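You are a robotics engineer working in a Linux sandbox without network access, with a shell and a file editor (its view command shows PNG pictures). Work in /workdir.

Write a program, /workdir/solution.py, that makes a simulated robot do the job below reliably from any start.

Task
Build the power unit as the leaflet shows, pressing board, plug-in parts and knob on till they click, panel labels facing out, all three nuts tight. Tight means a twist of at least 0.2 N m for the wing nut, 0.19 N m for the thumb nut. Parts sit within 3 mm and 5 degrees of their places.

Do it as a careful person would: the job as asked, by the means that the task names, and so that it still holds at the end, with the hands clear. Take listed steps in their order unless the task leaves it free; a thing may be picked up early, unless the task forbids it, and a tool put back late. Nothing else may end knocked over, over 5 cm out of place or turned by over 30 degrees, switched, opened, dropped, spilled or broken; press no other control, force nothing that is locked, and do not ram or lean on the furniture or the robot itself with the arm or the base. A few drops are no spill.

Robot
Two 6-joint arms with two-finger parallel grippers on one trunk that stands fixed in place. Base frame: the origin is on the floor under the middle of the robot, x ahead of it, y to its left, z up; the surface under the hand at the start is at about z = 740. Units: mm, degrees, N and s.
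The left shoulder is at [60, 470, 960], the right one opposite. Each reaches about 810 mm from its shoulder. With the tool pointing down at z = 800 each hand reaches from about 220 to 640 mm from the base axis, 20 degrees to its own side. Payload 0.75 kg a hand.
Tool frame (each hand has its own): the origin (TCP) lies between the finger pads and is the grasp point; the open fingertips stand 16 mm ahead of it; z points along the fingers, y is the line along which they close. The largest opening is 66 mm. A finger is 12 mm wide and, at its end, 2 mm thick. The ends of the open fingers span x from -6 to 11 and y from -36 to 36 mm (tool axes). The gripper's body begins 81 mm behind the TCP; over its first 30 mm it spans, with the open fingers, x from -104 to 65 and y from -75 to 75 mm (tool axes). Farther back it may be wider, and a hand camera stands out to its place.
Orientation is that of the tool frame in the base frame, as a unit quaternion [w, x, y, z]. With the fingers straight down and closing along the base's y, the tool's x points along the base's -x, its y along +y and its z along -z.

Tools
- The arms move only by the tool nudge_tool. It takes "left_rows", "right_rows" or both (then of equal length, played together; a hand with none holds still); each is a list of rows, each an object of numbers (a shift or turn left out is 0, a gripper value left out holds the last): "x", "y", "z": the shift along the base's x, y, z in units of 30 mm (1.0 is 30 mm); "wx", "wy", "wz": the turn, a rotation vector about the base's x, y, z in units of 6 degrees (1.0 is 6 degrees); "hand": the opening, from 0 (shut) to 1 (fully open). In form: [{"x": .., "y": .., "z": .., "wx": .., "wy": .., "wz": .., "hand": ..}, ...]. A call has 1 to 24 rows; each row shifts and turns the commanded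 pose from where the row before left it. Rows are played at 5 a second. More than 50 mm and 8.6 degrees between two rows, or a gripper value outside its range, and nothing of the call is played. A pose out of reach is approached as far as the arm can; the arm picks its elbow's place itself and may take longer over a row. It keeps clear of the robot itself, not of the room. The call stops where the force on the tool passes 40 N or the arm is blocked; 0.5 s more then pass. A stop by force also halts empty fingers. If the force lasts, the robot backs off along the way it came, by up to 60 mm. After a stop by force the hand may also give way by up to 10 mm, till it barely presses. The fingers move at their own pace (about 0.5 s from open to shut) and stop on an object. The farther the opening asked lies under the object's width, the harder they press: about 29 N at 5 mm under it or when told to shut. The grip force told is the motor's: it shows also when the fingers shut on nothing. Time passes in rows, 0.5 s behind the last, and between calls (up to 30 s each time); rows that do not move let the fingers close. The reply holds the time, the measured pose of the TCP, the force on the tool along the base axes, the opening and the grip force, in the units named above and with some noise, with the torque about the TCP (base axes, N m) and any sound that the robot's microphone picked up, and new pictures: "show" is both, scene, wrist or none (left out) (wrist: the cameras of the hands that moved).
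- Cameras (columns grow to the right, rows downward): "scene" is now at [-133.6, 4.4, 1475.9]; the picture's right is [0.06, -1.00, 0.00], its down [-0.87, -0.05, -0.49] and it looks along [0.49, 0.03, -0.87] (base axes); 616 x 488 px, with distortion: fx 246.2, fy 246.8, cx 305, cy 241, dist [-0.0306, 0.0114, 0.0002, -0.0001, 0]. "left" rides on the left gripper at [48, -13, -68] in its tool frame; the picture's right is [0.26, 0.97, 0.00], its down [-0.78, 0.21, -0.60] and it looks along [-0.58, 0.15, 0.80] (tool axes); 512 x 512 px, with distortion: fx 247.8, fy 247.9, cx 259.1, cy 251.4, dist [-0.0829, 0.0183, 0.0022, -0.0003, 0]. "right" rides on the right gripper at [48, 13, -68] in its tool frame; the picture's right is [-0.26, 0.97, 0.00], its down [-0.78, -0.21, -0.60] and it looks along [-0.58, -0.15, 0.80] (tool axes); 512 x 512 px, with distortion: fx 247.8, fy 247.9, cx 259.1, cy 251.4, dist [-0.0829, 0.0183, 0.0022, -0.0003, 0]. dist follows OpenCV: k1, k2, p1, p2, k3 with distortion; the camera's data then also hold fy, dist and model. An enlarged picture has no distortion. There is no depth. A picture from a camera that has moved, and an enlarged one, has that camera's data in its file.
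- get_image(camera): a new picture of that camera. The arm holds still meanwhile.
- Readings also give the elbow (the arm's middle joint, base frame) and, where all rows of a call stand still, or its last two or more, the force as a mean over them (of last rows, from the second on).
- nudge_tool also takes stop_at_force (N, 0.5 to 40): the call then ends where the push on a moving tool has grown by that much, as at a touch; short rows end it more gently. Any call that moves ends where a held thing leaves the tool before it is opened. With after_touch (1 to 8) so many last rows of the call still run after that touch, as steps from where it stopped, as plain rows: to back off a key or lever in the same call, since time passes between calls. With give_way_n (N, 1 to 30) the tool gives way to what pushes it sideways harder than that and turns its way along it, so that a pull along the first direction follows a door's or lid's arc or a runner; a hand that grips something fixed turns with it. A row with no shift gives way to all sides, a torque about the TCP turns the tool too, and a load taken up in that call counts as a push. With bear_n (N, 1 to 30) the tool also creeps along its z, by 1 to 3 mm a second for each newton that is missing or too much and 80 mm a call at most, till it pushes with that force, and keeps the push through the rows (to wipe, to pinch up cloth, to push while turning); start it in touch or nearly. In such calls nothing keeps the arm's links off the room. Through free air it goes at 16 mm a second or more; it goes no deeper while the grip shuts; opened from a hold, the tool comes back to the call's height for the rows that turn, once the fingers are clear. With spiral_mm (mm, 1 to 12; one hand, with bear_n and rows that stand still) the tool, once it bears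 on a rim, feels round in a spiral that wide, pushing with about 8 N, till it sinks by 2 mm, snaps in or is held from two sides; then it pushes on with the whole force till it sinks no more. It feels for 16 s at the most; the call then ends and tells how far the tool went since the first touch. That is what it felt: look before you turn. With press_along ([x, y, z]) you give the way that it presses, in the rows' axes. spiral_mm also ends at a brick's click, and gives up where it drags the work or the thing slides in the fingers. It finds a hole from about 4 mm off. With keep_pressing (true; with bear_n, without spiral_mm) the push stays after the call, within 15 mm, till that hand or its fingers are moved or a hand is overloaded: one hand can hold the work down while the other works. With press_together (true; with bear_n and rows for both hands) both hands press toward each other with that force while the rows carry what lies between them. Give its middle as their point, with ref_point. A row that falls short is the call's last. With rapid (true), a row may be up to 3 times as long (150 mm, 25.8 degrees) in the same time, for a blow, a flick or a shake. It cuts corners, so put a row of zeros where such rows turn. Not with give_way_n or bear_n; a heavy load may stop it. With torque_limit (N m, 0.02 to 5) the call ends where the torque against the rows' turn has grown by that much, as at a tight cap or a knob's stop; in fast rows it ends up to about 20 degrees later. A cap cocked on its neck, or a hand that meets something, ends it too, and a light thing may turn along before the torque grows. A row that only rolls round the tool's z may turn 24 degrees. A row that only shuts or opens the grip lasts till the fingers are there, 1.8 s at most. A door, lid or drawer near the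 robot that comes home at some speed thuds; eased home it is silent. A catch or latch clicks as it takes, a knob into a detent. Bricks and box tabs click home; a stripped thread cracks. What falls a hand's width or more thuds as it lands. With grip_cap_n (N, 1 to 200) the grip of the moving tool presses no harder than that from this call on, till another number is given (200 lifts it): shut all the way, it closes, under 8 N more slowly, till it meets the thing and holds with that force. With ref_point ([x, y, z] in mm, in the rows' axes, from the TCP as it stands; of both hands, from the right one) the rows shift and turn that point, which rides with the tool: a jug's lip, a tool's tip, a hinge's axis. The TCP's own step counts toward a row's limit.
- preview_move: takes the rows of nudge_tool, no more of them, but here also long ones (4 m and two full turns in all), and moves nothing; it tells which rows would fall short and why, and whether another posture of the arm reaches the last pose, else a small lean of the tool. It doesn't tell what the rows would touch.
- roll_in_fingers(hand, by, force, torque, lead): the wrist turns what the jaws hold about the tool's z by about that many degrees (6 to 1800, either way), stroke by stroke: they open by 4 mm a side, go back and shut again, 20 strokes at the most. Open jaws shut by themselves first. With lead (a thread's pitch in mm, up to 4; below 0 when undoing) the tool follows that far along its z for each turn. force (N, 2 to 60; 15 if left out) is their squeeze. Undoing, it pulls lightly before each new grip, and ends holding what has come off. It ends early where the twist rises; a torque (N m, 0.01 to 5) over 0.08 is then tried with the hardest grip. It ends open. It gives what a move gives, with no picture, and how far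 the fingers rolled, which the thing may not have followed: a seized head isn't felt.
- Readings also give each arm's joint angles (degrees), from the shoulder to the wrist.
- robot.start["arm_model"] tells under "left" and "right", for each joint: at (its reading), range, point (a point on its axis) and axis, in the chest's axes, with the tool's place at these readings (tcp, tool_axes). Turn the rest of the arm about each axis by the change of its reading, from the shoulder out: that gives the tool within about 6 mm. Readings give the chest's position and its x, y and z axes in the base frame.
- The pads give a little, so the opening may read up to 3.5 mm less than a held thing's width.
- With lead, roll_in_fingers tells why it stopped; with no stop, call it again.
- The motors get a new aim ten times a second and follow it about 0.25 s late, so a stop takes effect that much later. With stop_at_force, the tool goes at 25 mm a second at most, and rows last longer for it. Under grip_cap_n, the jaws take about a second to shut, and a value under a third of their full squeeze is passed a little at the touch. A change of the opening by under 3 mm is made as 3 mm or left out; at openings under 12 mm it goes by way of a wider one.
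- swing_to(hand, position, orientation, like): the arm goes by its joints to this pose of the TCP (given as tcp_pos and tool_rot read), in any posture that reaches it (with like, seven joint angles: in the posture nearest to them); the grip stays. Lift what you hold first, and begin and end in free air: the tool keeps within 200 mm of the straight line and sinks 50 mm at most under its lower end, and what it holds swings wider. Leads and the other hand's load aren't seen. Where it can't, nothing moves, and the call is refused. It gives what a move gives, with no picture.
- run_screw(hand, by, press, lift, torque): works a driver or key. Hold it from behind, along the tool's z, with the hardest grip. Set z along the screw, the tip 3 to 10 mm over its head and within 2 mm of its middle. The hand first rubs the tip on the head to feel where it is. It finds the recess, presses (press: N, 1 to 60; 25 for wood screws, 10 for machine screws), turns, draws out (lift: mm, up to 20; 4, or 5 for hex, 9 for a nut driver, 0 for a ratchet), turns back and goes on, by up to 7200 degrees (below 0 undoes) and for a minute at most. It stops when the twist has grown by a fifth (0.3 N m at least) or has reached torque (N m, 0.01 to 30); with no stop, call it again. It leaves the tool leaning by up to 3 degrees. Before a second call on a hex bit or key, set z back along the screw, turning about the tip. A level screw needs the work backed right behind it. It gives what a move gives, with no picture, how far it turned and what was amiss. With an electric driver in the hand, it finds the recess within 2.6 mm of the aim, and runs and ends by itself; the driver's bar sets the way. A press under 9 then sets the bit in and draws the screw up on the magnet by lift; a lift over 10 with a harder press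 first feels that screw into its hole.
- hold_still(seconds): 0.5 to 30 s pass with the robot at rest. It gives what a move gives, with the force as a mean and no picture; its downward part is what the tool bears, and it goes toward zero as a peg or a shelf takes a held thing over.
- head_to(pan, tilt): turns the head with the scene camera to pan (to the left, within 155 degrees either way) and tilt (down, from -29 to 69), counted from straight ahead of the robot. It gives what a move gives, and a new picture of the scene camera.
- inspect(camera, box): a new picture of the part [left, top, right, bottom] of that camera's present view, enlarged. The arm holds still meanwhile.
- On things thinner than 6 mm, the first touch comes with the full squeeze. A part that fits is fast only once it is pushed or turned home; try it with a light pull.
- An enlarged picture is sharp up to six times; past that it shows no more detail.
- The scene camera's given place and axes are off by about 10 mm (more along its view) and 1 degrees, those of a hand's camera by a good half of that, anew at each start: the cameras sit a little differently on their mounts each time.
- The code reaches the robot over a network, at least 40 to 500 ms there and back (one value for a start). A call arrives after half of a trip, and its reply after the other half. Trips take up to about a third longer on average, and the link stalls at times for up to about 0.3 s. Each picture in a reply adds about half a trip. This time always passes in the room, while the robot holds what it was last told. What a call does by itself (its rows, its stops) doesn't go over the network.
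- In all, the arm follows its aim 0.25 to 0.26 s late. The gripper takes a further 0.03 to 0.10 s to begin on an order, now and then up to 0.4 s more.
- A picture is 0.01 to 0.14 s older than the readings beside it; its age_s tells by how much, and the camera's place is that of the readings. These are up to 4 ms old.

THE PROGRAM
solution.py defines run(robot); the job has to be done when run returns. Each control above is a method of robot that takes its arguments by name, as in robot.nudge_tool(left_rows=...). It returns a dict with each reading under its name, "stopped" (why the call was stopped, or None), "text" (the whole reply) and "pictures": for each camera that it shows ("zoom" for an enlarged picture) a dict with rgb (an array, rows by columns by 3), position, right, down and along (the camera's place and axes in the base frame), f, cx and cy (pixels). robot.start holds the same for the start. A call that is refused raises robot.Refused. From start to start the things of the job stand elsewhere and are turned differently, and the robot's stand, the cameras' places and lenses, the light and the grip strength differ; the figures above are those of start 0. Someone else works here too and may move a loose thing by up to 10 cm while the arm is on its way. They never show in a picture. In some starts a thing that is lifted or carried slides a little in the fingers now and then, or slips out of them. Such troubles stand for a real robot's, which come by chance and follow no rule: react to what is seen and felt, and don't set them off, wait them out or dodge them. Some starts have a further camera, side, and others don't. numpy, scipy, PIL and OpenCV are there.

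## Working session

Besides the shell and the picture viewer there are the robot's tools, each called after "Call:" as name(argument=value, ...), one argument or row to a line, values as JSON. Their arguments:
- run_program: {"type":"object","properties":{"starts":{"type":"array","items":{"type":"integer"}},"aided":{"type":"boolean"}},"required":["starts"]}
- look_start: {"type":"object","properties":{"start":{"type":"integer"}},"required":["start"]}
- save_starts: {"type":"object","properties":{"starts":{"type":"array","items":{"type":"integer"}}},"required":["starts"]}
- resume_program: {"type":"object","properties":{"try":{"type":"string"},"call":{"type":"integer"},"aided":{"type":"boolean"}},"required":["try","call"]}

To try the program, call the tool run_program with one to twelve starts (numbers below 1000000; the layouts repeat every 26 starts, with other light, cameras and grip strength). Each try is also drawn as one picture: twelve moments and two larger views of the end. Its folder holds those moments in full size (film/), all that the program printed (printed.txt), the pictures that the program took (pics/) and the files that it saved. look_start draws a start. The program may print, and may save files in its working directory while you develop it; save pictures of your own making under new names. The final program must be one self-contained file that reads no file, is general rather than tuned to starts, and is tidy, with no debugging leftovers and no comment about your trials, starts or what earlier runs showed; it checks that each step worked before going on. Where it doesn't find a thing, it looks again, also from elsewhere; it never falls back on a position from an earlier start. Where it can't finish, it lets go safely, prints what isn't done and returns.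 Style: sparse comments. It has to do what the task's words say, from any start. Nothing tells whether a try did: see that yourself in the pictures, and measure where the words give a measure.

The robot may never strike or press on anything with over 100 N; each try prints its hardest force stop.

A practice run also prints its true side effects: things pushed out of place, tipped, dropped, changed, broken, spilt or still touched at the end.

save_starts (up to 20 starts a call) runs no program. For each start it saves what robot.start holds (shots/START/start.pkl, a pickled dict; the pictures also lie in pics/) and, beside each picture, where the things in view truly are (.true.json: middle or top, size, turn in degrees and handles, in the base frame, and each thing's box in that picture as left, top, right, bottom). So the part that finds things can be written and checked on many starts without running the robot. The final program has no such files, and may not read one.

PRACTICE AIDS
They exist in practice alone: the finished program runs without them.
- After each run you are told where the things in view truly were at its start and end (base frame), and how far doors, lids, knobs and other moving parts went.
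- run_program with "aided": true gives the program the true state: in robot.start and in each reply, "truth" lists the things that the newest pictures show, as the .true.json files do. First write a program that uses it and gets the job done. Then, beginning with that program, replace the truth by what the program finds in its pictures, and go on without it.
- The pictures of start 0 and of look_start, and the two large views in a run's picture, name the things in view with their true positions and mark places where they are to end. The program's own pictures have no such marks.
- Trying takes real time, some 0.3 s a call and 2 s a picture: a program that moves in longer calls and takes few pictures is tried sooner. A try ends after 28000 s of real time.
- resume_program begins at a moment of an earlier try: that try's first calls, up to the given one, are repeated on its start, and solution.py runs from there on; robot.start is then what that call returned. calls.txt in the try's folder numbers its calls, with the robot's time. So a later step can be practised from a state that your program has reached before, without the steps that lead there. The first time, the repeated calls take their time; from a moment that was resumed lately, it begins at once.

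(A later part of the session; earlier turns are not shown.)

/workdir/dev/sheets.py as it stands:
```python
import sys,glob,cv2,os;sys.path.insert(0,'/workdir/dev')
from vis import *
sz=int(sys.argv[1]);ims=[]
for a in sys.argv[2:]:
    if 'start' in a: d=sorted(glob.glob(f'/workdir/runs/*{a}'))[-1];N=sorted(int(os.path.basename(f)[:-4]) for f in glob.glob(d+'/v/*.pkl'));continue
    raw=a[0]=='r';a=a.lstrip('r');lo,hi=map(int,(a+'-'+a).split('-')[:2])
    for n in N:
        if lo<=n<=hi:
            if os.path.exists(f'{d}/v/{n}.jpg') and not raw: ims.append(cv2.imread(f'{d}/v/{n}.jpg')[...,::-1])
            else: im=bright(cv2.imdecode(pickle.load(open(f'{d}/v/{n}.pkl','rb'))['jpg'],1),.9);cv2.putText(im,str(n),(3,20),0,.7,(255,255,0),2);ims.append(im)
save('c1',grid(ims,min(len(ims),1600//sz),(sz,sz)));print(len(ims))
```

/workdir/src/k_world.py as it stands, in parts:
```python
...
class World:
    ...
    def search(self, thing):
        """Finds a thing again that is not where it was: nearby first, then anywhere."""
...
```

View /workdir/runs/045_start63/film.png

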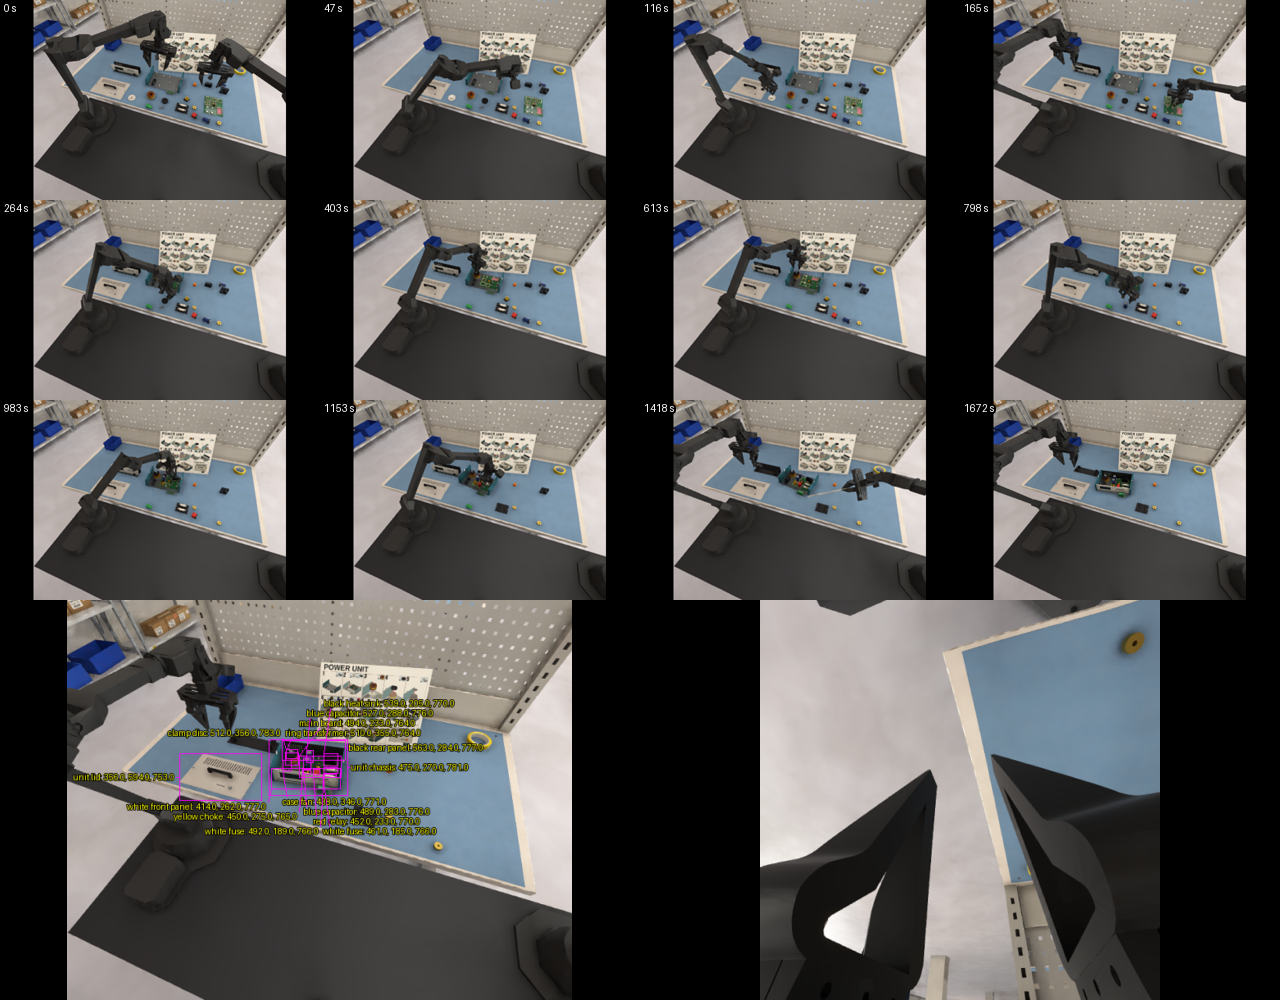

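```bash
cd /workdir; awk '/STATE 8 /,/STATE 9 /' runs/044_start66/log.txt | cut -c1-150
```

```text
733 1131 #### STATE 8 heat sink
733 1131 == pick heat sink 0.33 left 30 0.85
735 1136 sight heat sink 0.77 0.88 315 [0.5 -3.7 -4.6 -1.2 -0.4 0.1]
739 1142 at [0.1 -0.3 0.5 0.1 -0.2 -0.6]
740 1143 grip 29.00 33.30
742 1144 held 0.91 398 [-2.0 -0.0 -0.6 0.0 -6.2 -0.5] 29.00
742 1144 put 0.16 True [536.7 241.2 753.3]
744 1149 held 0.78 402 [0.0 -0.0 -0.1 0.0 0.0 -0.0] 29.00
745 1149 unit 0.79 366 [0.1 0.4 0.1 -0.1 -0.2 -0.0]
748 1152 held 0.83 406 [0.0 -0.0 -0.0 -0.0 -0.1 0.0] 29.00
749 1152 unit 0.73 383 [-0.3 -0.1 0.1 -0.0 -0.0 0.0]
750 1155 at [-0.8 0.4 0.3 0.0 0.1 -0.2]
754 1160 at [-0.5 0.6 0.3 0.1 0.2 0.8]
758 1165 at [-0.3 0.4 -0.0 0.0 0.1 0.2]
762 1169 sunk [0.1 -0.4 -0.7 -0.0 -0.1 0.2]
763 1172 push 8 [0.2 -0.4 -0.9 0.1 0.0 0.2] [-5.6 3.8 6.7]
764 1172 held 0.81 336 [0.0 0.0 -0.0 -0.0 -0.0 0.0] 29.00
765 1174 push 14 [0.2 -0.3 -0.9 0.2 0.1 0.2] [-9.6 4.8 2.2]
766 1174 held 0.81 405 [0.1 0.0 -0.1 -0.0 0.2 0.1] 29.00
767 1177 push 20 [0.0 -0.2 -0.7 0.5 0.4 0.1] [-11.4 6.1 5.1]
768 1177 held 0.82 396 [0.1 0.0 -0.0 -0.0 -0.0 0.0] 29.00
769 1180 push 26 [0.2 -0.1 -0.9 0.6 0.4 0.0] [-7.4 3.8 3.7]
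770 1180 held 0.77 337 [0.3 -0.0 -0.4 0.1 0.4 0.2] 29.00
774 1185 unit 0.77 434 [0.2 -0.0 -0.2 0.1 0.0 -0.0]
775 1185 sight heat sink 0.86 0.89 311 [0.1 -0.1 -0.4 -0.2 -0.4 0.0]
775 1185 check [-0.4 0.3 -0.4 0.8 0.3 -0.1] 
783 1197 press 12 [2.6 1.1 2.8 0.2 0.0 0.7] [-6.3 2.5 9.5]
784 1199 press 18 [2.6 1.0 2.8 0.4 0.1 0.7] [-9.4 5.0 6.7]
785 1201 press 24 [2.7 1.0 2.7 0.5 0.2 0.8] [-1.8 0.9 9.1]
786 1204 press 29 [2.5 1.0 2.7 0.6 0.3 0.8] [-7.5 4.7 6.9]
787 1206 press 34 [2.5 1.0 2.6 0.7 0.3 0.8] [6.3 -3.5 8.3]
791 1211 unit 0.82 440 [0.1 -0.2 0.0 0.1 0.1 0.0]
792 1211 sight heat sink 0.79 0.88 293 [0.1 0.0 0.1 0.3 0.1 0.0]
792 1211 check [-0.5 0.5 -0.2 1.0 0.3 -0.0] 
792 1211 #### STATE 9 relay
```

```bash
cd /workdir && python3 dev/sheets.py 400 044_start66 735 742 770 r775 775 r792 && cat src/f_motion.py
```

```text
6


# ---------------------------------------------------------------- moving an arm with soft, sticky joints

STIFFNESS = np.array([43, 265, 227, 78, 37, 10.4]) * 1000
SAG = np.array([0, 0.133, 0.11, 0, 0, 0]) * DEG / 1000
PLAY = np.array([0.13, 0.0, 0.38, 0.17, 0.15, 0.2]) * DEG
OPENING = 66.0
ROW_UNITS = np.repeat((30, 6 * DEG), 3)
DOWN = ry(np.pi)
CLEAR_SIGHT = unit(np.array([0, -0.4, 1]))
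PARK = np.array([0, -20, 115, 0, 85, 0]) * DEG


class Trouble(Exception):
    """A step did not go as planned."""


class Stopped(Trouble):
    """The robot ended a move early."""


class Missing(Trouble):
    """A part is gone from where it was put in."""


class Arm:
    def __init__(self, robot, side):
        self.robot, self.side, self.shoulder = robot, side, shift(SHOULDERS[side])
        self.heard, self.twists = "", []
        self.lens, self.bench_tint, self.balance = None, None, np.ones(3, np.float32)
        self.note(robot.start)
        self.kin = Kinematics(side)
        self.aim = self.q + self.lead(self.q, 0)

    def nominal(self, q):
        return chain(self.shoulder, q)[-1]

    def note(self, reply):
        q = np.delete(reply[self.side + "_joint angles"], 2) * DEG
        q[[0, 3, 5]] *= -1 if self.side == "left" else 1
        frames = chain(self.shoulder, q)
        J = jacobian(frames, frames[-1, :3, 3])[:3]
        miss = reply[self.side + "_tcp_pos"] - frames[-1, :3, 3]
        self.reply, self.q = reply, q + J.T @ np.linalg.solve(J @ J.T + 250 ** 2 * np.eye(3), miss)
        self.width = reply[self.side + "_width"]
        self.listen(reply)

    def listen(self, reply):
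        self.heard += "".join(line for line in reply["text"].splitlines() if line.startswith("heard"))
        return reply

    @property
    def tool(self):
        return self.kin.tool(self.q)

    @property
    def clicked(self):
        return "click" in self.heard or "snap" in self.heard

    @property
    def parked(self):
        return abs(self.q - PARK).max() < 5 * DEG

    @property
    def squeezing(self):
        return self.reply[self.side + "_grasp_force"] > 8

    @property
    def torque(self):
        return self.reply[self.side + "_wrist_torque"][2]

    def lead(self, q, way):
        """How far the aim lies ahead of joints that move this way."""
        torque = gravity(chain(self.shoulder, q))
        return way * (PLAY + (0, 0.1 * DEG / 1000 * max(torque[1], 2000), 0, 0, 0, 0)) - SAG * torque

    def leverage(self, q):
        """The motion of the pads per motion of the joints."""
        frames = chain(self.kin.base, q + self.kin.bent(q))
        return jacobian(frames, apply(frames[-1], PAD))

    def nudge(self, steps, width=None, **options):
        rows = [dict(zip(("x", "y", "z", "wx", "wy", "wz"), (step / ROW_UNITS).tolist())) for step in steps]
        if width is not None:
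            rows[0]["hand"] = float(np.clip(width / OPENING, 0, 1))
        for i in range(0, len(rows), 24):
            self.note(self.robot.nudge_tool(**{self.side + "_rows": rows[i:i + 24]}, **options))
            if self.reply["stopped"] or "out of reach" in self.reply["text"]:
                self.aim = self.q + self.lead(self.q, 0)
                self.kin.shunned += [] if self.reply["stopped"] else [self.tool]
                raise Stopped(f"the {self.side} arm fell short ({self.reply['stopped'] or 'out of reach'})")

    def grip(self, width, **options):
        self.nudge(np.zeros((2, 6)), width, **options)

    def play(self, path, width=None, push=None, **options):
        """Leads the joints through the path, a row each; with `push`, against something, with a force and torque each."""
        steps, last, T = [], self.q, self.nominal(self.aim)
        rest = self.lead(last, 0)
        way = np.clip((self.aim - last - rest) / (self.lead(last, 1) - rest), -1, 1)
        if push is not None:
            way = np.sign(push[0] @ self.leverage(last)) * (0, push[0][2] != 0, 0, 0, 0, push[0][5] != 0)
        for i, q in enumerate(path):
            way = np.clip(way + (q - last) / (0.03 * DEG), -1, 1)
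            aim = q + self.lead(q, way) + (0 if push is None else push[i] @ self.leverage(q) / STIFFNESS)
            last, before, T = q, T, self.nominal(aim)
            step = offset(before, T)
            parts = int(max(norm(step[:3]) / 48, norm(step[3:]) / (8.5 * DEG))) + 1
            steps += [step / parts] * parts
        self.nudge(steps, width, **options)
        self.aim = self.q + self.lead(self.q, way) if push is None else aim

    def relax(self):
        self.play([self.q] * 2, push=np.zeros((2, 6)))

    def shove(self, force):
        """Presses down and eases off again in one call, so that no click falls between two calls."""
        self.play([self.q] * 8, push=np.outer([force] * 7 + [2], (0, 0, -1, 0, 0, 0)))

    def jiggle(self, twist):
        """Bears down lightly while it leans to all sides in turn, and twists to and fro."""
        pushes = [(1.5 * np.cos(a), 1.5 * np.sin(a), -3, 0, 0, 6000 * twist * np.sin(1.5 * a)) for a in np.arange(12) * 60 * DEG]
        self.play([self.q] * 13, push=np.array([*pushes, (0, 0, -2, 0, 0, 0)]))

    def stroke(self, T, axis, relief):
        """The joint path that turns the hand from T clockwise about the upright axis, as far as it goes."""
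        tools = np.array([about(axis, rz(-a * DEG)) @ T for a in range(0, 335, 5)])
        good = (slack(self.kin.rough_joints(tools)) > 0) & (relief.pinch(tools, 36, True) < 3)
        return np.array([self.kin.joints(T) for T in tools[:np.argmin(np.r_[good, False])]])

    def twist(self, path):
        """Turns on along the path, bearing down lightly. Returns the twist beyond that of free running, N m."""
        self.play(path, push=[np.array([0, 0, -1.5, 0, 0, -1])] * len(path))
        self.twists.append(self.torque)
        readings, free = self.twists[-1:], np.median(self.twists)
        while len(readings) < 4 and np.mean(readings) > free + 0.16:
            self.nudge(np.zeros((1, 6)))
            readings.append(self.torque)
            log("readings", np.array(readings) * 100, free)  #D
        return np.mean(readings) - free

    def take_up_play(self):
        """Brings the shoulder's aim to where that joint is about to sink."""
        before, play = self.aim, (self.q + self.lead(self.q, 0.8) - self.aim) * (0, 1, 0, 0, 0, 0)
        if play[1] > 0.25 * DEG:
            self.aim = before + play
            log("play", play[1] / DEG)  #D
            self.nudge([offset(self.nominal(before), self.nominal(self.aim))])

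    def creep(self, move, free=True):
        """Shifts the hand down without turning its aim, which it follows far more steadily."""
        before, frames = self.q, chain(self.shoulder, self.q)
        gain = self.leverage(self.q) @ np.linalg.inv(jacobian(frames, frames[-1, :3, 3]))
        step, rows = np.linalg.solve(gain[:3, :3], move), int(norm(move) / 4) + 1
        self.aim = joints_for(inv(self.shoulder) @ shift(step) @ self.nominal(self.aim))
        self.nudge([np.r_[step / rows, 0, 0, 0]] * rows)
        if free:
            way = np.sign(self.q - before) * (abs(self.q - before) > 0.15 * DEG)
            self.aim = self.q + np.clip(self.aim - self.q, *(self.lead(self.q, np.where(way, way, k)) for k in (-1, 1)))

    def paced(self, path, speed=40.0):
        """The dense joint path in rows of at most `speed` mm, easing in and out."""
        path = np.array(path)
        poses = [self.nominal(q) for q in path]
        steps = np.array([offset(a, b) for a, b in zip(poses, poses[1:])])
        length = np.r_[0, np.cumsum(np.maximum(norm(steps[:, :3], axis=1) / speed, norm(steps[:, 3:], axis=1) / (7.4 * DEG)))]
        n = int(length[-1] + 1) + (length[-1] > 0.5)
        pace = np.minimum(np.minimum(np.arange(n), np.arange(n)[::-1]) + 0.5, 1)
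        at = np.cumsum(pace) / pace.sum() * length[-1]
        return np.array([np.interp(at, length, joint) for joint in path.T]).T

    def follow(self, path, width=None, speed=40.0):
        self.play(self.paced(path, speed), width)

    def swing(self, q, width=None):
        self.follow(np.linspace(self.q, q, 20), width)

    def line(self, start, end, step):
        d = offset(start, end)
        n = int(max(norm(d[:3]) / step, norm(d[3:]) / (6 * DEG))) + 1
        return [self.kin.joints(moved(start, d * k / n)) for k in range(1, n + 1)]

    def slide(self, T, speed=12.0, width=None):
        self.play(self.line(self.tool, T, speed), width)

    def rise(self, height, speed=12.0):
        self.slide(raised(self.tool, height), speed)

    def miss(self, T, points):
        """How far sideways these points of the tool are from where T puts them."""
        return norm((apply(T, points) - apply(self.tool, points))[..., :2], axis=-1).max()

    def bearings(self, T):
        out = unit((T - self.shoulder)[:3, 3] * (1, 1, 0))
        return np.array([out, np.cross(UP, out), UP])

    def aloft(self, T, height, reserve):
        return shift((reserve, reserve, height) @ self.bearings(T)) @ T

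    def poise(self, T, point, slant=1.0):
        """Comes down over T on a slant, so that no joint has to turn back through its play."""
        if self.tool[2, 3] < T[2, 3] + 24:
            self.slide(self.aloft(T, 32, 3.5 * slant))
        self.slide(self.aloft(T, 17, 2.2 * slant), 8)
        self.close_in(self.aloft(T, 7, 0.7 * slant), point)

    def close_in(self, T, point):
        self.take_up_play()
        axes, radius = self.bearings(T), norm((T - self.shoulder)[:2, 3])
        out, side, up = axes @ (apply(T, point) - apply(self.tool, point))
        if -0.1 < side < 0.4:
            side = 0
        else:
            side += (np.sign(side) * PLAY[0] - self.aim[0] + self.q[0]) * radius * (0.8 if side > 0 else 0.5)
        self.creep((min(out, 0), side, min(up, 0)) @ axes)

    def sink(self, steps):
        """Goes straight down by these steps; True if the hand is held up."""
        short = 0.0
        self.take_up_play()
        for step in steps:
            height = self.tool[2, 3]
            self.creep(-step * UP, free=False)
            short = max(0.7 * short + 0.9 * step - height + self.tool[2, 3], 0)
            if short > 2.3:
                return True
        return False

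    def travel(self, T, relief, width=None, load=np.zeros((0, 3))):
        """Takes the hand and its load over everything to T."""
        points = np.vstack([hand_at(self.width), hand_at(width or 0), load])
        ends = np.array([self.q, self.kin.joints(T)])
        drawn_in = np.where((1, 0, 0, 0, 0, 1), ends, PARK)
        for straight, corners in ((True, ends), (False, ends), (False, [ends[0], *drawn_in, ends[1]])):
            way = [q for a, b in zip(corners, corners[1:])
                   for q in np.linspace(a, b, 3 + int((abs(b - a) * (30, 30, 25, 12, 12, 8)).max()))]
            poses = np.array([self.kin.tool(q) for q in way])
            if straight:
                poses[:, :3, 3] = np.linspace(poses[0, :3, 3], T[:3, 3], len(poses))
            lift = np.maximum(relief.lift(posed(poses, points)) + 16, 0)
            z = np.pad(poses[:, 2, 3] + np.minimum(lift, 170), 1)
            z = np.max([z[2:], z[1:-1], z[:-2]], 0)
            poses[:, 2, 3] = np.minimum(np.maximum.accumulate(z), np.maximum.accumulate(z[::-1])[::-1])
            path = np.array([self.q, *self.line(self.tool, poses[0], 15), *map(self.kin.joints, poses[1:]),
                             *self.line(poses[-1], T, 15)])
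            if lift.max() < 170 and slack(path).min() > -7 * DEG and abs(np.diff(path, axis=0)).max() < 25 * DEG:
                break
        path[:, 1] = np.minimum(path[:, 1], HIGHEST[1])
        if poses[0, 2, 3] > self.tool[2, 3] + 25:
            start = len(self.line(self.tool, poses[0], 15))
            self.follow(path[:start + 1], speed=25)
            path = np.vstack([self.q, path[start:]])
        self.follow(path, width, 30 if len(load) else 40)

    def watch(self, point):
        """Turns the camera to the point from near the shoulder."""
        postures = [np.r_[heading(point - self.shoulder[:3, 3]), np.array([-35, 120, 0, pitch, 0]) * DEG] for pitch in range(20, 90, 3)]
        self.swing(max(postures, key=lambda q: unit(apply(inv(self.kin.tool(q) @ self.kin.eye), point)) @ CLEAR_SIGHT))

    def close_view(self, points, margin):
        """An enlarged picture of these points and `margin` mm around them."""
        p = apply(inv(self.tool @ self.kin.eye), points)
        p[:, 2] = np.maximum(p[:, 2], 0.6 * norm(p[:, :2], axis=1))
        pixels = np.clip(cv2.projectPoints(p, 0 * UP, 0 * UP, *self.lens)[0][:, 0], 0, 512)
        half = np.clip(np.ptp(pixels, axis=0).max() / 2 + margin * self.lens[0][0, 0] / p[:, 2].mean(), 50, 256)
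        middle = np.clip((pixels.min(0) + pixels.max(0)) / 2, half, 512 - half)
        return self.picture([*(middle - half), *(middle + half)] if half < 215 else None)

    def picture(self, box=None):
        if box is None:
            picture = self.listen(self.robot.get_image(camera=self.side))["pictures"][self.side]
            self.lens = lens_of(picture)
        else:
            picture = self.listen(self.robot.inspect(camera=self.side, box=[int(b) for b in box]))["pictures"]["zoom"]
        view = View(picture)
        view.arm, view.width = self, self.width
        view.q = joints_for(inv(self.shoulder) @ view.read @ inv(MOUNTS[self.side]))
        return self.locate(view)

    def locate(self, view):
        view.tool = self.kin.tool(view.q)
        view.pose, view.hand = view.tool @ self.kin.eye, finger_bodies(view.tool, view.width)
        return view
```

View /workdir/pics/c1.png

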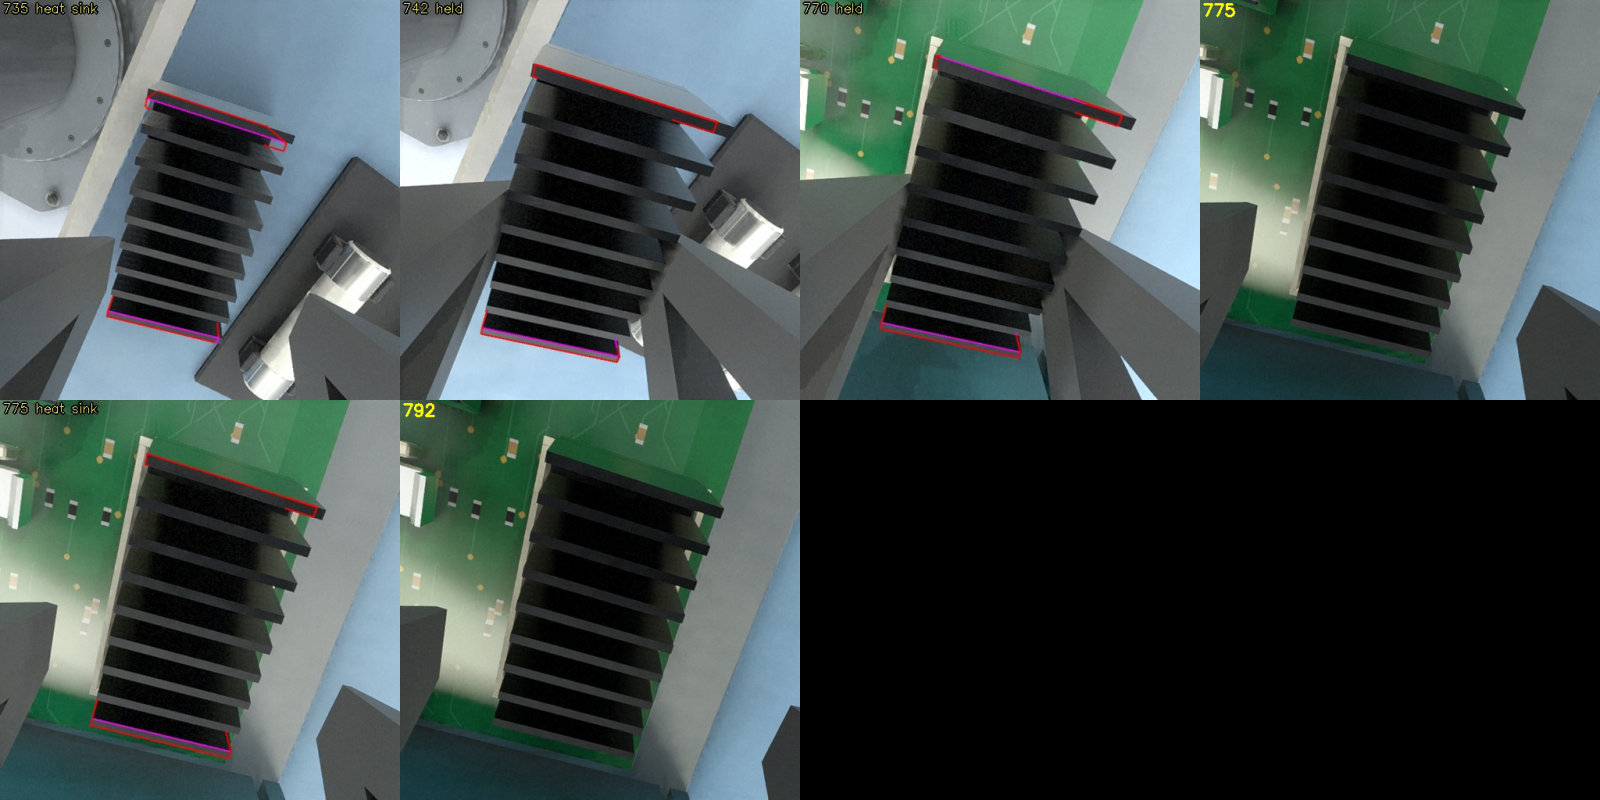

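```bash
cd /workdir && cat > dev/nc.py <<'EOF'
import glob,re,sys
clicks={'board','choke','capacitor','heat sink','relay','fuse','terminal block','knob'}
n=0
for f in sorted(glob.glob('runs/04*/log.txt')+glob.glob('runs/05*/log.txt')):
    if f[5:8]<sys.argv[1]: continue
    part=None;last=None;pressed=[]
    for l in open(f):
        m=re.search(r'STATE (\d+) (.*)',l)
        if m:
            if part in clicks and last:
                n+=1
                if 'snap' not in last or pressed: print(f[5:-8],part,'NOCLICK' if 'snap' not in last else 'pressed',last.strip()[:70],'|',pressed[0].split('press')[1][:22] if pressed else '',len(pressed))
            part=m[2].strip();last=None;pressed=[]
        if ' check ' in l: last=l
        if ' press ' in l: pressed.append(l)
print(n)
EOF
python3 dev/nc.py 040; grep -n "heat sink" src/c_parts.py; grep -n -B1 -A8 "def heat_sink\|FINS" src/c_parts.py | head -40; grep -h "sight heat sink" runs/04[34]*/log.txt | cut -d' ' -f3- | awk '{print}' | head -70 | cut -c16-80
```

```text
040_start21 fuse NOCLICK 1084 1547 check [-0.1 -0.3 -0.1 0.5 -0.2 0.0] |  12 [-0.2 -0.8 -2.3 -0 5
040_start4 fuse pressed 1012 1268 check [-0.0 0.4 -0.3 0.2 -0.0 0.0] heard: snap |  12 [0.6 -0.8 0.7 -0.6 3
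042_start122 capacitor pressed 537 800 check [-0.1 -0.1 0.9 -0.1 -0.2 -0.1] heard: snap |  12 [0.7 0.2 -1.6 -0.1 2
042_start123 fuse NOCLICK 893 1564 check [0.1 0.3 -0.5 0.1 -0.0 -0.1] |  12 [0.8 -0.7 -0.8 0.2 4
042_start13 capacitor pressed 786 1173 check [-1.6 -0.7 1.0 -1.0 2.0 -0.1] heard: snap |  12 [1.2 -0.8 -0.8 -0. 2
042_start3 fuse pressed 1083 1419 check [0.2 0.4 -0.7 0.4 -0.1 -0.1] heard: snap |  12 [0.4 0.3 -1.1 0.1  5
042_start5 fuse NOCLICK 1084 1611 check [0.1 0.4 -0.1 -0.0 0.0 -0.0] |  12 [0.7 -0.3 -0.8 -0. 4
043_start38 choke pressed 629 804 check [0.2 0.1 0.0 -0.0 0.0 -0.0] heard: snap |  12 [0.4 1.2 1.3 0.3 0 2
043_start39 fuse pressed 1270 1863 check [0.1 0.4 -0.1 -0.0 0.0 0.0] heard: snap |  12 [0.6 0.2 -2.3 -0.2 3
043_start44 fuse pressed 979 1336 check [0.1 -0.1 -0.0 0.0 0.0 0.1] heard: snap |  12 [0.2 0.0 1.1 -0.6  5
044_start55 heat sink pressed 872 1456 check [0.1 0.1 0.2 0.1 -0.0 -0.0] heard: snap |  12 [1.0 -0.1 -0.3 -0. 2
044_start55 fuse pressed 1114 1829 check [0.1 0.3 -0.0 1.4 -0.4 -0.0] heard: snap |  12 [0.1 2.9 -0.1 0.1  5
044_start66 heat sink NOCLICK 792 1211 check [-0.5 0.5 -0.2 1.0 0.3 -0.0] |  12 [2.6 1.1 2.8 0.2 0 5
044_start67 capacitor pressed 720 949 check [0.1 0.1 0.0 -0.0 0.0 -0.0] heard: snap |  12 [1.5 0.4 -0.3 -0.2 2
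351
123:    "heat sink": [prism(rect(50, 30), 0, 6, "black", "bs"),
 0.99 0.85 472 [0.6 -0.1 0.1 0.1 -0.1 0.2]
 0.97 0.73 408 [-1.7 -1.4 -0.2 0.1 -0.2 -0.5]
 0.64 0.88 389 [0.0 -0.5 -0.6 0.0 0.0 0.0]
 0.98 0.78 541 [-0.1 0.4 0.4 -0.1 0.1 -0.1]
 0.75 0.85 341 [-2.0 8.0 -4.3 -1.5 -0.8 -0.1]
 0.30 0.10 505 [15.2 20.0 15.3 46.3 -77.1 1.5]
 0.73 0.79 405 [0.0 -0.5 -0.5 -0.1 0.0 0.1]
 0.75 0.80 407 [0.4 -0.5 -0.2 -0.1 -0.2 0.1]
 0.89 0.80 395 [0.0 -0.3 -0.2 0.1 -0.2 -0.1]
 0.98 0.73 594 [-0.2 0.4 -0.2 -0.0 -0.0 0.4]
 0.83 0.78 412 [0.6 2.0 -0.5 -0.1 -0.1 -0.4]
 0.83 0.85 384 [-0.0 -0.9 -0.1 -1.1 -0.4 0.1]
 0.65 0.83 395 [0.2 -0.5 0.0 0.1 -0.1 -0.3]
 0.82 0.83 392 [0.2 -0.3 -0.1 0.1 -0.1 0.1]
 0.95 0.84 508 [1.3 0.9 0.7 0.2 -0.3 -0.2]
 0.90 0.86 463 [2.7 0.1 -2.1 1.4 0.2 0.2]
 0.81 0.84 543 [0.1 -0.4 0.4 0.3 -0.3 0.1]
 0.94 0.82 400 [0.3 0.4 -0.0 -0.1 0.1 -0.1]
 0.82 0.78 404 [1.2 -1.2 -0.1 0.0 -0.1 0.2]
 0.70 0.87 392 [-0.0 0.4 0.3 0.3 0.1 0.1]
 0.99 0.88 371 [-0.2 -0.2 0.6 -0.1 0.0 -0.2]
 0.69 0.87 322 [1.8 -0.4 -4.8 -0.7 -0.6 0.8]
 0.63 0.84 315 [0.0 0.0 -0.7 -0.6 0.3 -0.3]
 0.87 0.82 335 [0.7 0.5 0.8 -0.0 -0.0 -0.4]
 0.80 0.75 400 [-0.1 -2.6 -0.0 0.1 -0.1 0.4]
 0.71 0.86 389 [0.3 -0.2 -0.0 0.1 -0.8 0.2]
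 0.88 0.79 565 [0.9 -0.1 -1.7 -0.5 -0.1 0.9]
 0.76 0.79 562 [2.1 -0.3 -0.4 -0.1 -0.3 -0.3]
 0.51 0.85 574 [-0.1 0.1 -0.4 0.3 0.2 0.0]
 0.85 0.81 581 [0.6 -0.1 -0.4 -0.1 0.4 -0.0]
 0.98 0.78 410 [1.9 -0.1 0.2 -0.1 -0.0 -0.6]
 0.79 0.84 397 [-0.2 0.5 0.7 0.5 -0.8 0.4]
 0.97 0.83 508 [0.9 -0.1 -0.1 -0.0 -0.4 -0.3]
 0.73 0.78 402 [1.1 -0.7 0.0 0.0 0.0 0.4]
 0.95 0.84 390 [-0.4 0.3 0.5 0.3 0.5 0.3]
 0.91 0.83 468 [0.4 0.6 -1.3 0.7 -1.0 -0.7]
 1.00 0.82 333 [0.0 -1.7 -0.1 -0.8 -0.0 -0.4]
 0.98 0.84 395 [0.3 -0.2 0.9 0.1 -0.4 -0.0]
 0.97 0.80 406 [0.0 6.1 0.7 0.1 0.1 -0.1]
 0.98 0.75 410 [-0.1 0.0 0.1 0.0 -0.1 -0.1]
 0.86 0.85 391 [-0.6 -0.6 -2.7 -0.3 -0.3 0.0]
 0.84 0.86 391 [0.5 0.5 -1.8 0.2 -0.2 0.1]
 0.94 0.76 450 [-2.5 -1.3 -0.4 0.0 -0.2 -0.9]
 0.90 0.79 404 [1.0 -1.2 -0.3 0.0 -0.0 0.0]
 0.85 0.80 403 [0.2 -0.3 -1.0 -0.3 -0.0 0.2]
 0.76 0.82 391 [0.2 -0.1 -0.8 -0.6 -1.1 0.8]
 0.96 0.70 579 [-0.5 0.1 0.2 -0.0 -0.1 0.1]
 0.99 0.81 344 [0.2 0.1 -0.1 -0.1 -0.0 -0.2]
 0.78 0.84 393 [-0.3 0.6 -0.1 1.3 0.3 0.2]
 0.96 0.80 536 [-0.3 0.5 0.4 0.0 0.1 -0.3]
 0.77 0.80 409 [-1.4 -0.7 0.2 -0.0 -0.0 -0.9]
 0.62 0.81 556 [-0.0 -0.3 -0.1 -0.1 -0.4 -0.0]
 0.95 0.79 585 [-0.3 0.4 -0.5 -0.1 -0.2 -0.2]
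 0.92 0.90 332 [0.1 -2.6 -2.6 -4.1 -0.0 -0.2]
 0.91 0.81 320 [0.1 -0.3 -0.7 -0.3 -0.2 0.1]
 0.77 0.88 315 [0.5 -3.7 -4.6 -1.2 -0.4 0.1]
 0.86 0.89 311 [0.1 -0.1 -0.4 -0.2 -0.4 0.0]
 0.79 0.88 293 [0.1 0.0 0.1 0.3 0.1 0.0]
 0.76 0.84 503 [1.5 1.3 0.0 -0.0 -0.2 -0.4]
 0.10 0.03 486 [-4.6 -6.8 0.1 0.0 -0.0 2.2]
 0.89 0.76 413 [0.3 -0.4 -0.5 -0.1 -0.2 0.0]
 0.67 0.82 390 [0.1 -0.4 0.0 0.4 -0.2 0.3]
 0.95 0.73 555 [0.1 0.0 -0.1 -0.4 -0.1 -0.4]
 0.89 0.71 582 [0.1 -1.7 0.9 -0.2 -0.2 -0.0]
 0.95 0.76 567 [-1.0 -0.1 -0.3 -0.4 -0.1 0.1]
 0.72 0.88 582 [0.2 -0.8 -0.2 -0.5 -1.1 -0.3]
 0.80 0.80 479 [0.7 -0.6 0.5 -0.4 -0.3 -0.0]
 0.63 0.79 406 [1.0 -2.0 -0.2 -0.7 0.0 -0.1]
 0.72 0.84 394 [-0.4 -0.2 -0.3 -0.5 -0.3 -0.0]
 0.86 0.82 482 [0.0 0.6 0.1 0.0 -0.0 -0.4]
```

```bash
cd /workdir && cat src/d_vision.py && sed -n 1,127p src/b_shape.py
```

```text
# ---------------------------------------------------------------- fitting shapes to pictures

SHAPE_ERROR = 0.035


def contrast(brightness):
    return 0.6 * (brightness + 0.03) ** -0.4


def lens_of(picture):
    f, dist = picture["f"], picture.get("dist")
    return (np.array([[f, 0, picture["cx"] - 0.5], [0, f, picture["cy"] - 0.5], [0, 0, 1]]),
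            np.zeros(5) if dist is None else np.array(dist, float))


class View:
    """An undistorted picture with the pose of its camera."""

    shades = (0.4, 0.55, 0.9, 1)

    def __init__(self, picture):
        K, dist = lens_of(picture)
        self.rgb, self.f, self.c = np.ascontiguousarray(picture["rgb"], np.uint8), K[0, 0], K[:2, 2]
        if dist.any():
            self.rgb = cv2.undistort(self.rgb, K, dist)
        self.read = shift(picture["position"])
        axes = np.array([picture["right"], picture["down"], picture["along"]]).T
        self.read[:3, :3] = Rotation.from_matrix(axes).as_matrix()
        self.pose, self.hand, self.shape, self.codes = self.read, [], None, None
        self.size = np.array(self.rgb.shape[1::-1])
        self.blurred = {}

    def copy(self, pose):
        view = copy.copy(self)
        view.pose, view.hand, view.blurred = pose, [], {}
        return view

    def features(self, sigma):
        if sigma not in self.blurred:
            self.blurred[sigma] = cv2.GaussianBlur(cv2.transform(np.float32(self.rgb), OPPONENT), (0, 0), sigma)
        return self.blurred[sigma]

    def project(self, points):
        p = apply(inv(self.pose), points)
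        return p[..., :2] / np.maximum(p[..., 2:], 1.0) * self.f + self.c

    def rays(self, pixels):
        xy = (np.asarray(pixels, float) - self.c) / self.f
        return unit(np.concatenate([xy, np.ones_like(xy[..., :1])], -1)) @ self.pose[:3, :3].T

    def inside(self, pixels, margin=4):
        return ((pixels > margin) & (pixels < self.size - 1 - margin)).all(-1)

    def scale(self, point):
        """Pixels per mm at that point."""
        return self.f / max(apply(inv(self.pose), point)[2], 20.0)

    def sample(self, pixels, sigma):
        p = pixels.astype(np.float32)
        return cv2.remap(self.features(sigma), p[..., 0], p[..., 1], cv2.INTER_LINEAR,
                         borderMode=cv2.BORDER_REPLICATE)


class Outline:
    """Points on the edges of a posed shape that a view should show, with the step in colour at each."""

    def __init__(self, view, shape, T, others=(), count=900):
        self.view, self.points = view, np.zeros((0, 3))
        eye = view.pose[:3, 3]
        front = (shape.planes[:, :3] @ apply(inv(T), eye) + shape.planes[:, 3] > 0)[shape.faces].sum(1)
        edge = np.flatnonzero((front == 1) | (front == 2) & ~shape.smooth)
        a, b = shape.a[edge], shape.b[edge]
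        ends = np.r_[0, np.cumsum(norm(b - a, axis=1))]
        along = np.interp((np.arange(6000) + 0.5) * ends[-1] / 6000, ends, np.arange(len(ends)))
        e = along.astype(int)
        points, tangents = a[e] + (b - a)[e] * (along - e)[:, None], unit(b - a)[e]
        pixels = view.project(apply(T, points))
        run = view.project(apply(T, points + 0.1 * tangents)) - pixels
        length = np.cumsum(norm(run, axis=1) * ends[-1] / 600 * view.inside(pixels))
        i = np.flatnonzero(np.diff(length // max(length[-1] / count, 2.5), prepend=0) > 0)
        n, pixels, run = len(i), pixels[i], unit(run[i])
        across = np.c_[-run[:, 1], run[:, 0]]
        rays = view.rays(np.vstack([pixels - 1.2 * across, pixels + 1.2 * across, pixels]))
        depth, colour, normal, who = cast([(shape, T), *others], eye, rays)
        reach = norm(apply(T, points[i]) - eye, axis=1)
        depth, colour, who = depth.reshape(3, n), colour.reshape(3, n), who.reshape(3, n)
        covered = (depth[2] < reach - 0.7) | ((who[:2] > 0) & (depth[:2] < reach - 3)).any(0)
        crease = ((normal[:n] * normal[n:2 * n]).sum(1) < 0.8) | (who[0] != who[1])
        rise = np.where(colour[:2] == COLOUR["finger"], 1, normal[:2 * n, 2].reshape(2, n))
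        look = LOOKS[colour[:2]] * np.interp(rise, (-1, 0, 0.7, 1), view.shades)[..., None]
        step = (look[1] - look[0]) * contrast(look[..., :1].mean(0))
        keep = ~covered & (crease | (colour[0] != colour[1]))
        signed = (norm(step, axis=1) > 0.13) & ((colour[:2] != COLOUR["metal"]).all(0) | (norm(step, axis=1) > 0.3))
        self.points, self.tangents = points[i][keep], tangents[i][keep]
        self.step, self.signed = unit(step[keep]).astype(np.float32), signed[keep]
        self.weight = np.where(self.signed, 1.0, np.where(colour[0] != colour[1], 0.6, 0.2)[keep])
        self.edge, self.along = edge[e[i]][keep], (along - e)[i][keep]

    def __len__(self):
        return len(self.points)

    def place(self, T):
        """Pixels, normals in the picture and the pixels' motion along them per motion of the pose."""
        view, world = self.view, apply(T, self.points)
        pixels = view.project(world)
        run = unit(view.project(world + 0.1 * self.tangents @ T[:3, :3].T) - pixels)
        across = np.c_[-run[:, 1], run[:, 0]]
        z = np.maximum((world - view.pose[:3, 3]) @ view.pose[:3, 2], 1.0)[:, None]
        pull = np.c_[across * view.f, -(across * (pixels - view.c)).sum(1)] / z @ view.pose[:3, :3].T
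        return pixels, across, np.c_[pull, np.cross(world - T[:3, 3], pull)]

    def response(self, pixels, across, reach, pitch):
        """How much like the expected edge the picture is, 0 to 1, at steps along each normal."""
        steps = np.arange(-reach - 1, reach + 2) * pitch
        line = self.view.sample(pixels[:, None] + steps[None, :, None] * across[:, None], max(0.9, 0.6 * pitch))
        change = (line[:, 2:] - line[:, :-2]) * contrast(line[..., :1].mean(1, keepdims=True))
        size = np.sqrt(np.einsum("ijk,ijk->ij", change, change))
        toward = np.maximum(np.einsum("ijk,ik->ij", change, self.step), 0)
        size = np.where(self.signed[:, None], toward * toward / (size + 1e-6), size)
        return size / (size + np.where(self.signed, 0.06, 0.04)[:, None].astype(np.float32))

    def match(self, T, reach, pitch, spread):
        """Offset of the likeliest edge at each point, its strength, and the motion matrix."""
        pixels, across, J = self.place(T)
        r = self.response(pixels, across, reach + 1, pitch)
        left, mid, right = r[:, :-2], r[:, 1:-1], r[:, 2:]
        steps = np.arange(-reach, reach + 1) * pitch
        rank = np.where((mid >= left) & (mid > right), mid ** 2 * np.exp(-0.5 * (steps / spread) ** 2), 0)
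        i, k = np.arange(len(r)), rank.argmax(1)
        left, mid, right = left[i, k], mid[i, k], right[i, k]
        fine = np.clip(0.5 * (left - right) / (left - 2 * mid + right - 1e-9), -0.5, 0.5)
        strength = np.clip((mid - 0.15) / 0.35, 0, 1) * (rank[i, k] > 0) * self.view.inside(pixels, 2)
        return steps[k] + fine * pitch, strength, J

    def slide(self, T, reach):
        """The shift in the picture, within reach pixels, at which the outline matches best."""
        pitch = 1 if reach < 10 else 2 if reach < 36 else 3 if reach < 66 else 5
        n = int(reach / pitch) + 1
        f = self.view.features(max(0.9, 0.6 * pitch))[::pitch, ::pitch]
        g = np.concatenate([cv2.Sobel(f, -1, 1, 0), cv2.Sobel(f, -1, 0, 1)], 2) / 4 * contrast(f[..., :1])
        g /= np.sqrt(np.einsum("ijk,ijk->ij", g, g))[..., None] + 0.08
        g = np.pad(g, ((n, n + 1), (n, n + 1), (0, 0)))
        pixels, across, _ = self.place(T)
        across, total = across.astype(np.float32), np.zeros((2 * n + 1, 2 * n + 1), np.float32)
        chosen = np.flatnonzero(self.view.inside(pixels, 0))
        chosen = chosen[::len(chosen) // 250 + 1]
        for i, (u, v) in zip(chosen, np.rint(pixels[chosen] / pitch).astype(int)):
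            patch = g[v:v + 2 * n + 1, u:u + 2 * n + 1]
            if self.signed[i]:
                total += np.maximum(patch @ np.outer(across[i], self.step[i]).ravel(), 0) ** 2
            else:
                total += self.weight[i] * (patch[..., 0] * across[i, 0] + patch[..., 3] * across[i, 1]) ** 2
        far = (np.arange(-n, n + 1) / n) ** 2
        total *= 1 - 0.08 * (far[:, None] + far[None])
        v, u = np.unravel_index(total.argmax(), total.shape)
        return (np.array([u, v]) - n) * pitch, total[v, u] / (self.weight[chosen].sum() + 1e-6)


class Fit:
    """A pose found in pictures, with the share of the outline that was seen and its information matrix."""

    def __init__(self, pose, score=0.0, info=None, count=0):
        self.pose, self.score, self.count = pose, score, count
        self.info = np.zeros((6, 6)) if info is None else info


def best_of(fits):
    return max(fits, key=lambda f: f.score)


def spread(xy, z, tilt, yaw):
    """Information matrix of a pose known to these mm and degrees."""
    return np.diag(1 / np.array([xy, xy, z, tilt * DEG, tilt * DEG, yaw * DEG]) ** 2)


def blunt(info, limit):
    """The information that is left when an error with the information `limit` is added."""
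    return info - info @ np.linalg.solve(info + limit, info)


def fit(views, shape, T, prior, others=(), search=0.0, catch=3.0, count=700, start=None):
    """Pose of the shape near T. The outline is slid up to `search` mm, then drawn to edges within `catch` mm."""
    views = views if isinstance(views, list) else [views]
    expected, T = T, T if start is None else start

    def outlines():
        found = [Outline(v, v.shape or shape, T, [*others, *v.hand], count) for v in views]
        return [o for o in found if len(o) >= 12]

    lines = outlines()
    if lines and search:
        view = lines[0].view
        middle = apply(T, lines[0].points.mean(0))
        slid = view.project(middle) + lines[0].slide(T, min(search * view.scale(middle), 150))[0]
        ray, eye = view.rays(slid), view.pose[:3, 3]
        pull = prior[:3, :3] @ ray
        T = shift(eye + ray * (pull @ (middle - eye)) / (pull @ ray) - middle) @ T
        lines = outlines()
    if not lines:
        return Fit(expected)
    scale = lines[0].view.scale(apply(T, lines[0].points.mean(0)))
    wide, drawn_at = max(catch * scale, 3.0), T
    for width in [*np.geomspace(wide, 2.5, 3 + int(2 * np.log2(wide / 2.5))), 2.5, 2.5]:
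        d = offset(drawn_at, T)
        if norm(d[:3]) + norm(d[3:]) * shape.radius > (4.0 if width > 2.5 else 1.0):
            lines, drawn_at = outlines(), T
            if not lines:
                return Fit(expected)
        pitch = 1 if width < 9 else 2 if width < 20 else 3
        matches = [o.match(T, int(width / pitch + 1), pitch, 0.7 * width) for o in lines]
        error, strength, J = (np.concatenate(x) for x in zip(*matches))
        weight = np.concatenate([o.weight for o in lines])
        trust = 1 / (max(weight.sum() / (120 * len(lines)), 1) * (0.25 * width) ** 2
                     + weight.sum() / len(lines) * (SHAPE_ERROR * scale) ** 2)
        d, back = np.zeros(6), prior @ offset(T, expected)
        for soft in (0.8, 0.45, 0.3):
            w = trust * weight * strength / (1 + ((error - J @ d) / (soft * width)) ** 2) ** 2
            info = (J * w[:, None]).T @ J
            d = np.linalg.solve(info + prior, J.T @ (w * error) + back)
        T = moved(T, d)
    seen = strength / (1 + ((error - J @ d) / 1.5) ** 4)
    return Fit(T, float(weight @ seen / weight.sum()), info, len(weight))


# ---------------------------------------------------------------- shapes made of convex solids

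PALETTE = dict(
    bench=(110, 140, 170), black=(42, 42, 44), white=(205, 203, 195), metal=(170, 170, 170),
    grey=(122, 124, 124), teal=(45, 110, 125), pcb=(40, 100, 50), cream=(200, 190, 165),
    pink=(210, 125, 145), yellow=(203, 170, 48), copper=(146, 77, 32), navy=(42, 55, 117),
    red=(208, 55, 47), green=(58, 152, 88), orange=(226, 126, 40), brass=(161, 136, 60),
    ink=(65, 65, 65), finger=(40, 40, 40))
COLOUR = {name: i for i, name in enumerate(PALETTE)}
OPPONENT = np.array([[0.4, 0.4, 0.2], [1.3, -1.3, 0], [0.65, 0.65, -1.3]], np.float32) / 255
LOOKS = np.array(list(PALETTE.values()), np.float32) @ OPPONENT.T


class Solid:
    """A convex solid between two polygons. Only its edges named in `use` are looked for:
    b(ottom), t(op), s(ide)."""

    def __init__(self, bottom, top, colour, use="bts"):
        self.bottom, self.top = np.array(bottom, float), np.array(top, float)
        self.colour, self.use = colour, use

    def at(self, T):
        return Solid(apply(T, self.bottom), apply(T, self.top), self.colour, self.use)


def prism(outline, z0, z1, colour, use="bts", top=None):
    low, high = np.array(outline, float), np.array(outline if top is None else top, float)
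    return Solid(np.c_[low, np.full(len(low), z0)], np.c_[high, np.full(len(low), z1)], colour, use)


def rect(w, d, x=0.0, y=0.0):
    return np.array([(-w, -d), (w, -d), (w, d), (-w, d)]) / 2 + (x, y)


def circle(r, x=0.0, y=0.0):
    n = 32 if r > 17 else 24 if r > 5.2 else 14
    a = np.arange(n) * 2 * np.pi / n
    return np.c_[np.cos(a), np.sin(a)] * r * (1 + 3.3 / n ** 2) + (x, y)


def keyed(w, d, cut):
    a, b = w / 2, d / 2
    return [(-a, -b), (a, -b), (a, b - cut), (a - cut, b), (-a, b)]


def blunted(w, d, cut):
    a, b = w / 2, d / 2
    half = np.array([(cut - a, -b), (a - cut, -b), (a, cut - b), (a, b - cut)])
    return np.vstack([half, -half])


def block(x0, x1, y0, y1, z0, z1, colour, use="bts"):
    return prism([(x0, y0), (x1, y0), (x1, y1), (x0, y1)], z0, z1, colour, use)


class Shape:
    def __init__(self, solids):
        self.solids = solids
        planes, first, colours, edges, balls = [], [], [], [], []
        for s in solids:
            lo, hi, n, k = s.bottom, s.top, len(s.bottom), len(colours)
            lo2, hi2 = np.roll(lo, -1, 0), np.roll(hi, -1, 0)
            normals = unit(np.vstack([np.cross(hi2 - lo, hi - lo2),
                                      np.cross(lo, lo2).sum(0), np.cross(hi, hi2).sum(0)]))
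            through = np.vstack([(lo + lo2 + hi + hi2) / 4, lo.mean(0), hi.mean(0)])
            middle = through[-2:].mean(0)
            normals *= np.sign(((through - middle) * normals).sum(1))[:, None]
            planes.append(np.c_[normals, -(normals * through).sum(1)])
            first.append(k)
            colours += [COLOUR[s.colour]] * (n + 2)
            balls.append(np.r_[middle, norm(np.vstack([lo, hi]) - middle, axis=1).max()])
            for i in range(n):
                if "b" in s.use:
                    edges.append((*lo[i], *lo2[i], k + i, k + n, 0))
                if "t" in s.use:
                    edges.append((*hi[i], *hi2[i], k + i, k + n + 1, 0))
                if "s" in s.use:
                    edges.append((*lo[i], *hi[i], k + i, k + (i - 1) % n, n > 10))
        self.planes = np.vstack(planes)
        self.first = np.r_[first, len(colours)]
        self.colours, self.balls = np.array(colours), np.array(balls)
        edges = np.array(edges).reshape(-1, 9)
        self.a, self.b = edges[:, :3], edges[:, 3:6]
        self.faces, self.smooth = edges[:, 6:8].astype(int), edges[:, 8] > 0
        self.corners = np.vstack([np.vstack([s.bottom, s.top]) for s in solids])
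        self.low, self.high = self.corners.min(0), self.corners.max(0)
        self.middle = (self.low + self.high) / 2
        self.radius = norm(self.corners - self.middle, axis=1).max()

    def cast(self, origin, rays):
        """Distance along each unit ray to the shape, and the face that it meets."""
        depth, face = np.full(len(rays), np.inf), np.zeros(len(rays), int)
        to = self.balls[:, :3] - origin
        near = (to * to).sum(1)[:, None] - (to @ rays.T) ** 2 < self.balls[:, 3:] ** 2
        height = self.planes[:, :3] @ origin + self.planes[:, 3]
        for s in np.flatnonzero(near.any(1)):
            i, own = np.flatnonzero(near[s]), slice(self.first[s], self.first[s + 1])
            slope = rays[i] @ self.planes[own, :3].T + 1e-12
            t = -height[own] / slope
            entering = np.where(slope < 0, t, -np.inf)
            enter = entering.max(1)
            hit = (enter < np.where(slope > 0, t, np.inf).min(1)) & (enter > 0) & (enter < depth[i])
            depth[i[hit]], face[i[hit]] = enter[hit], entering[hit].argmax(1) + own.start
        return depth, face

    def distance(self, points):
        """A lower bound of each point's distance from the shape; negative inside."""
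        height = points @ self.planes[:, :3].T + self.planes[:, 3]
        return np.maximum.reduceat(height, self.first[:-1], axis=1).min(1)


def cast(bodies, origin, rays):
    """Depth, colour, normal and body index where the rays meet the (shape, pose) bodies."""
    depth, colour = np.full(len(rays), np.inf), np.zeros(len(rays), int)
    normal, who = np.tile(UP, (len(rays), 1)), np.full(len(rays), -1)
    for k, (shape, T) in enumerate(bodies):
        to = apply(T, shape.middle) - origin
        i = np.flatnonzero(to @ to - (rays @ to) ** 2 < shape.radius ** 2)
        if len(i):
            d, face = shape.cast(apply(inv(T), origin), rays[i] @ T[:3, :3])
            hit = d < depth[i]
            i, face = i[hit], face[hit]
            depth[i], colour[i], who[i] = d[hit], shape.colours[face], k
            normal[i] = shape.planes[face, :3] @ T[:3, :3].T
    return depth, colour, normal, who
```

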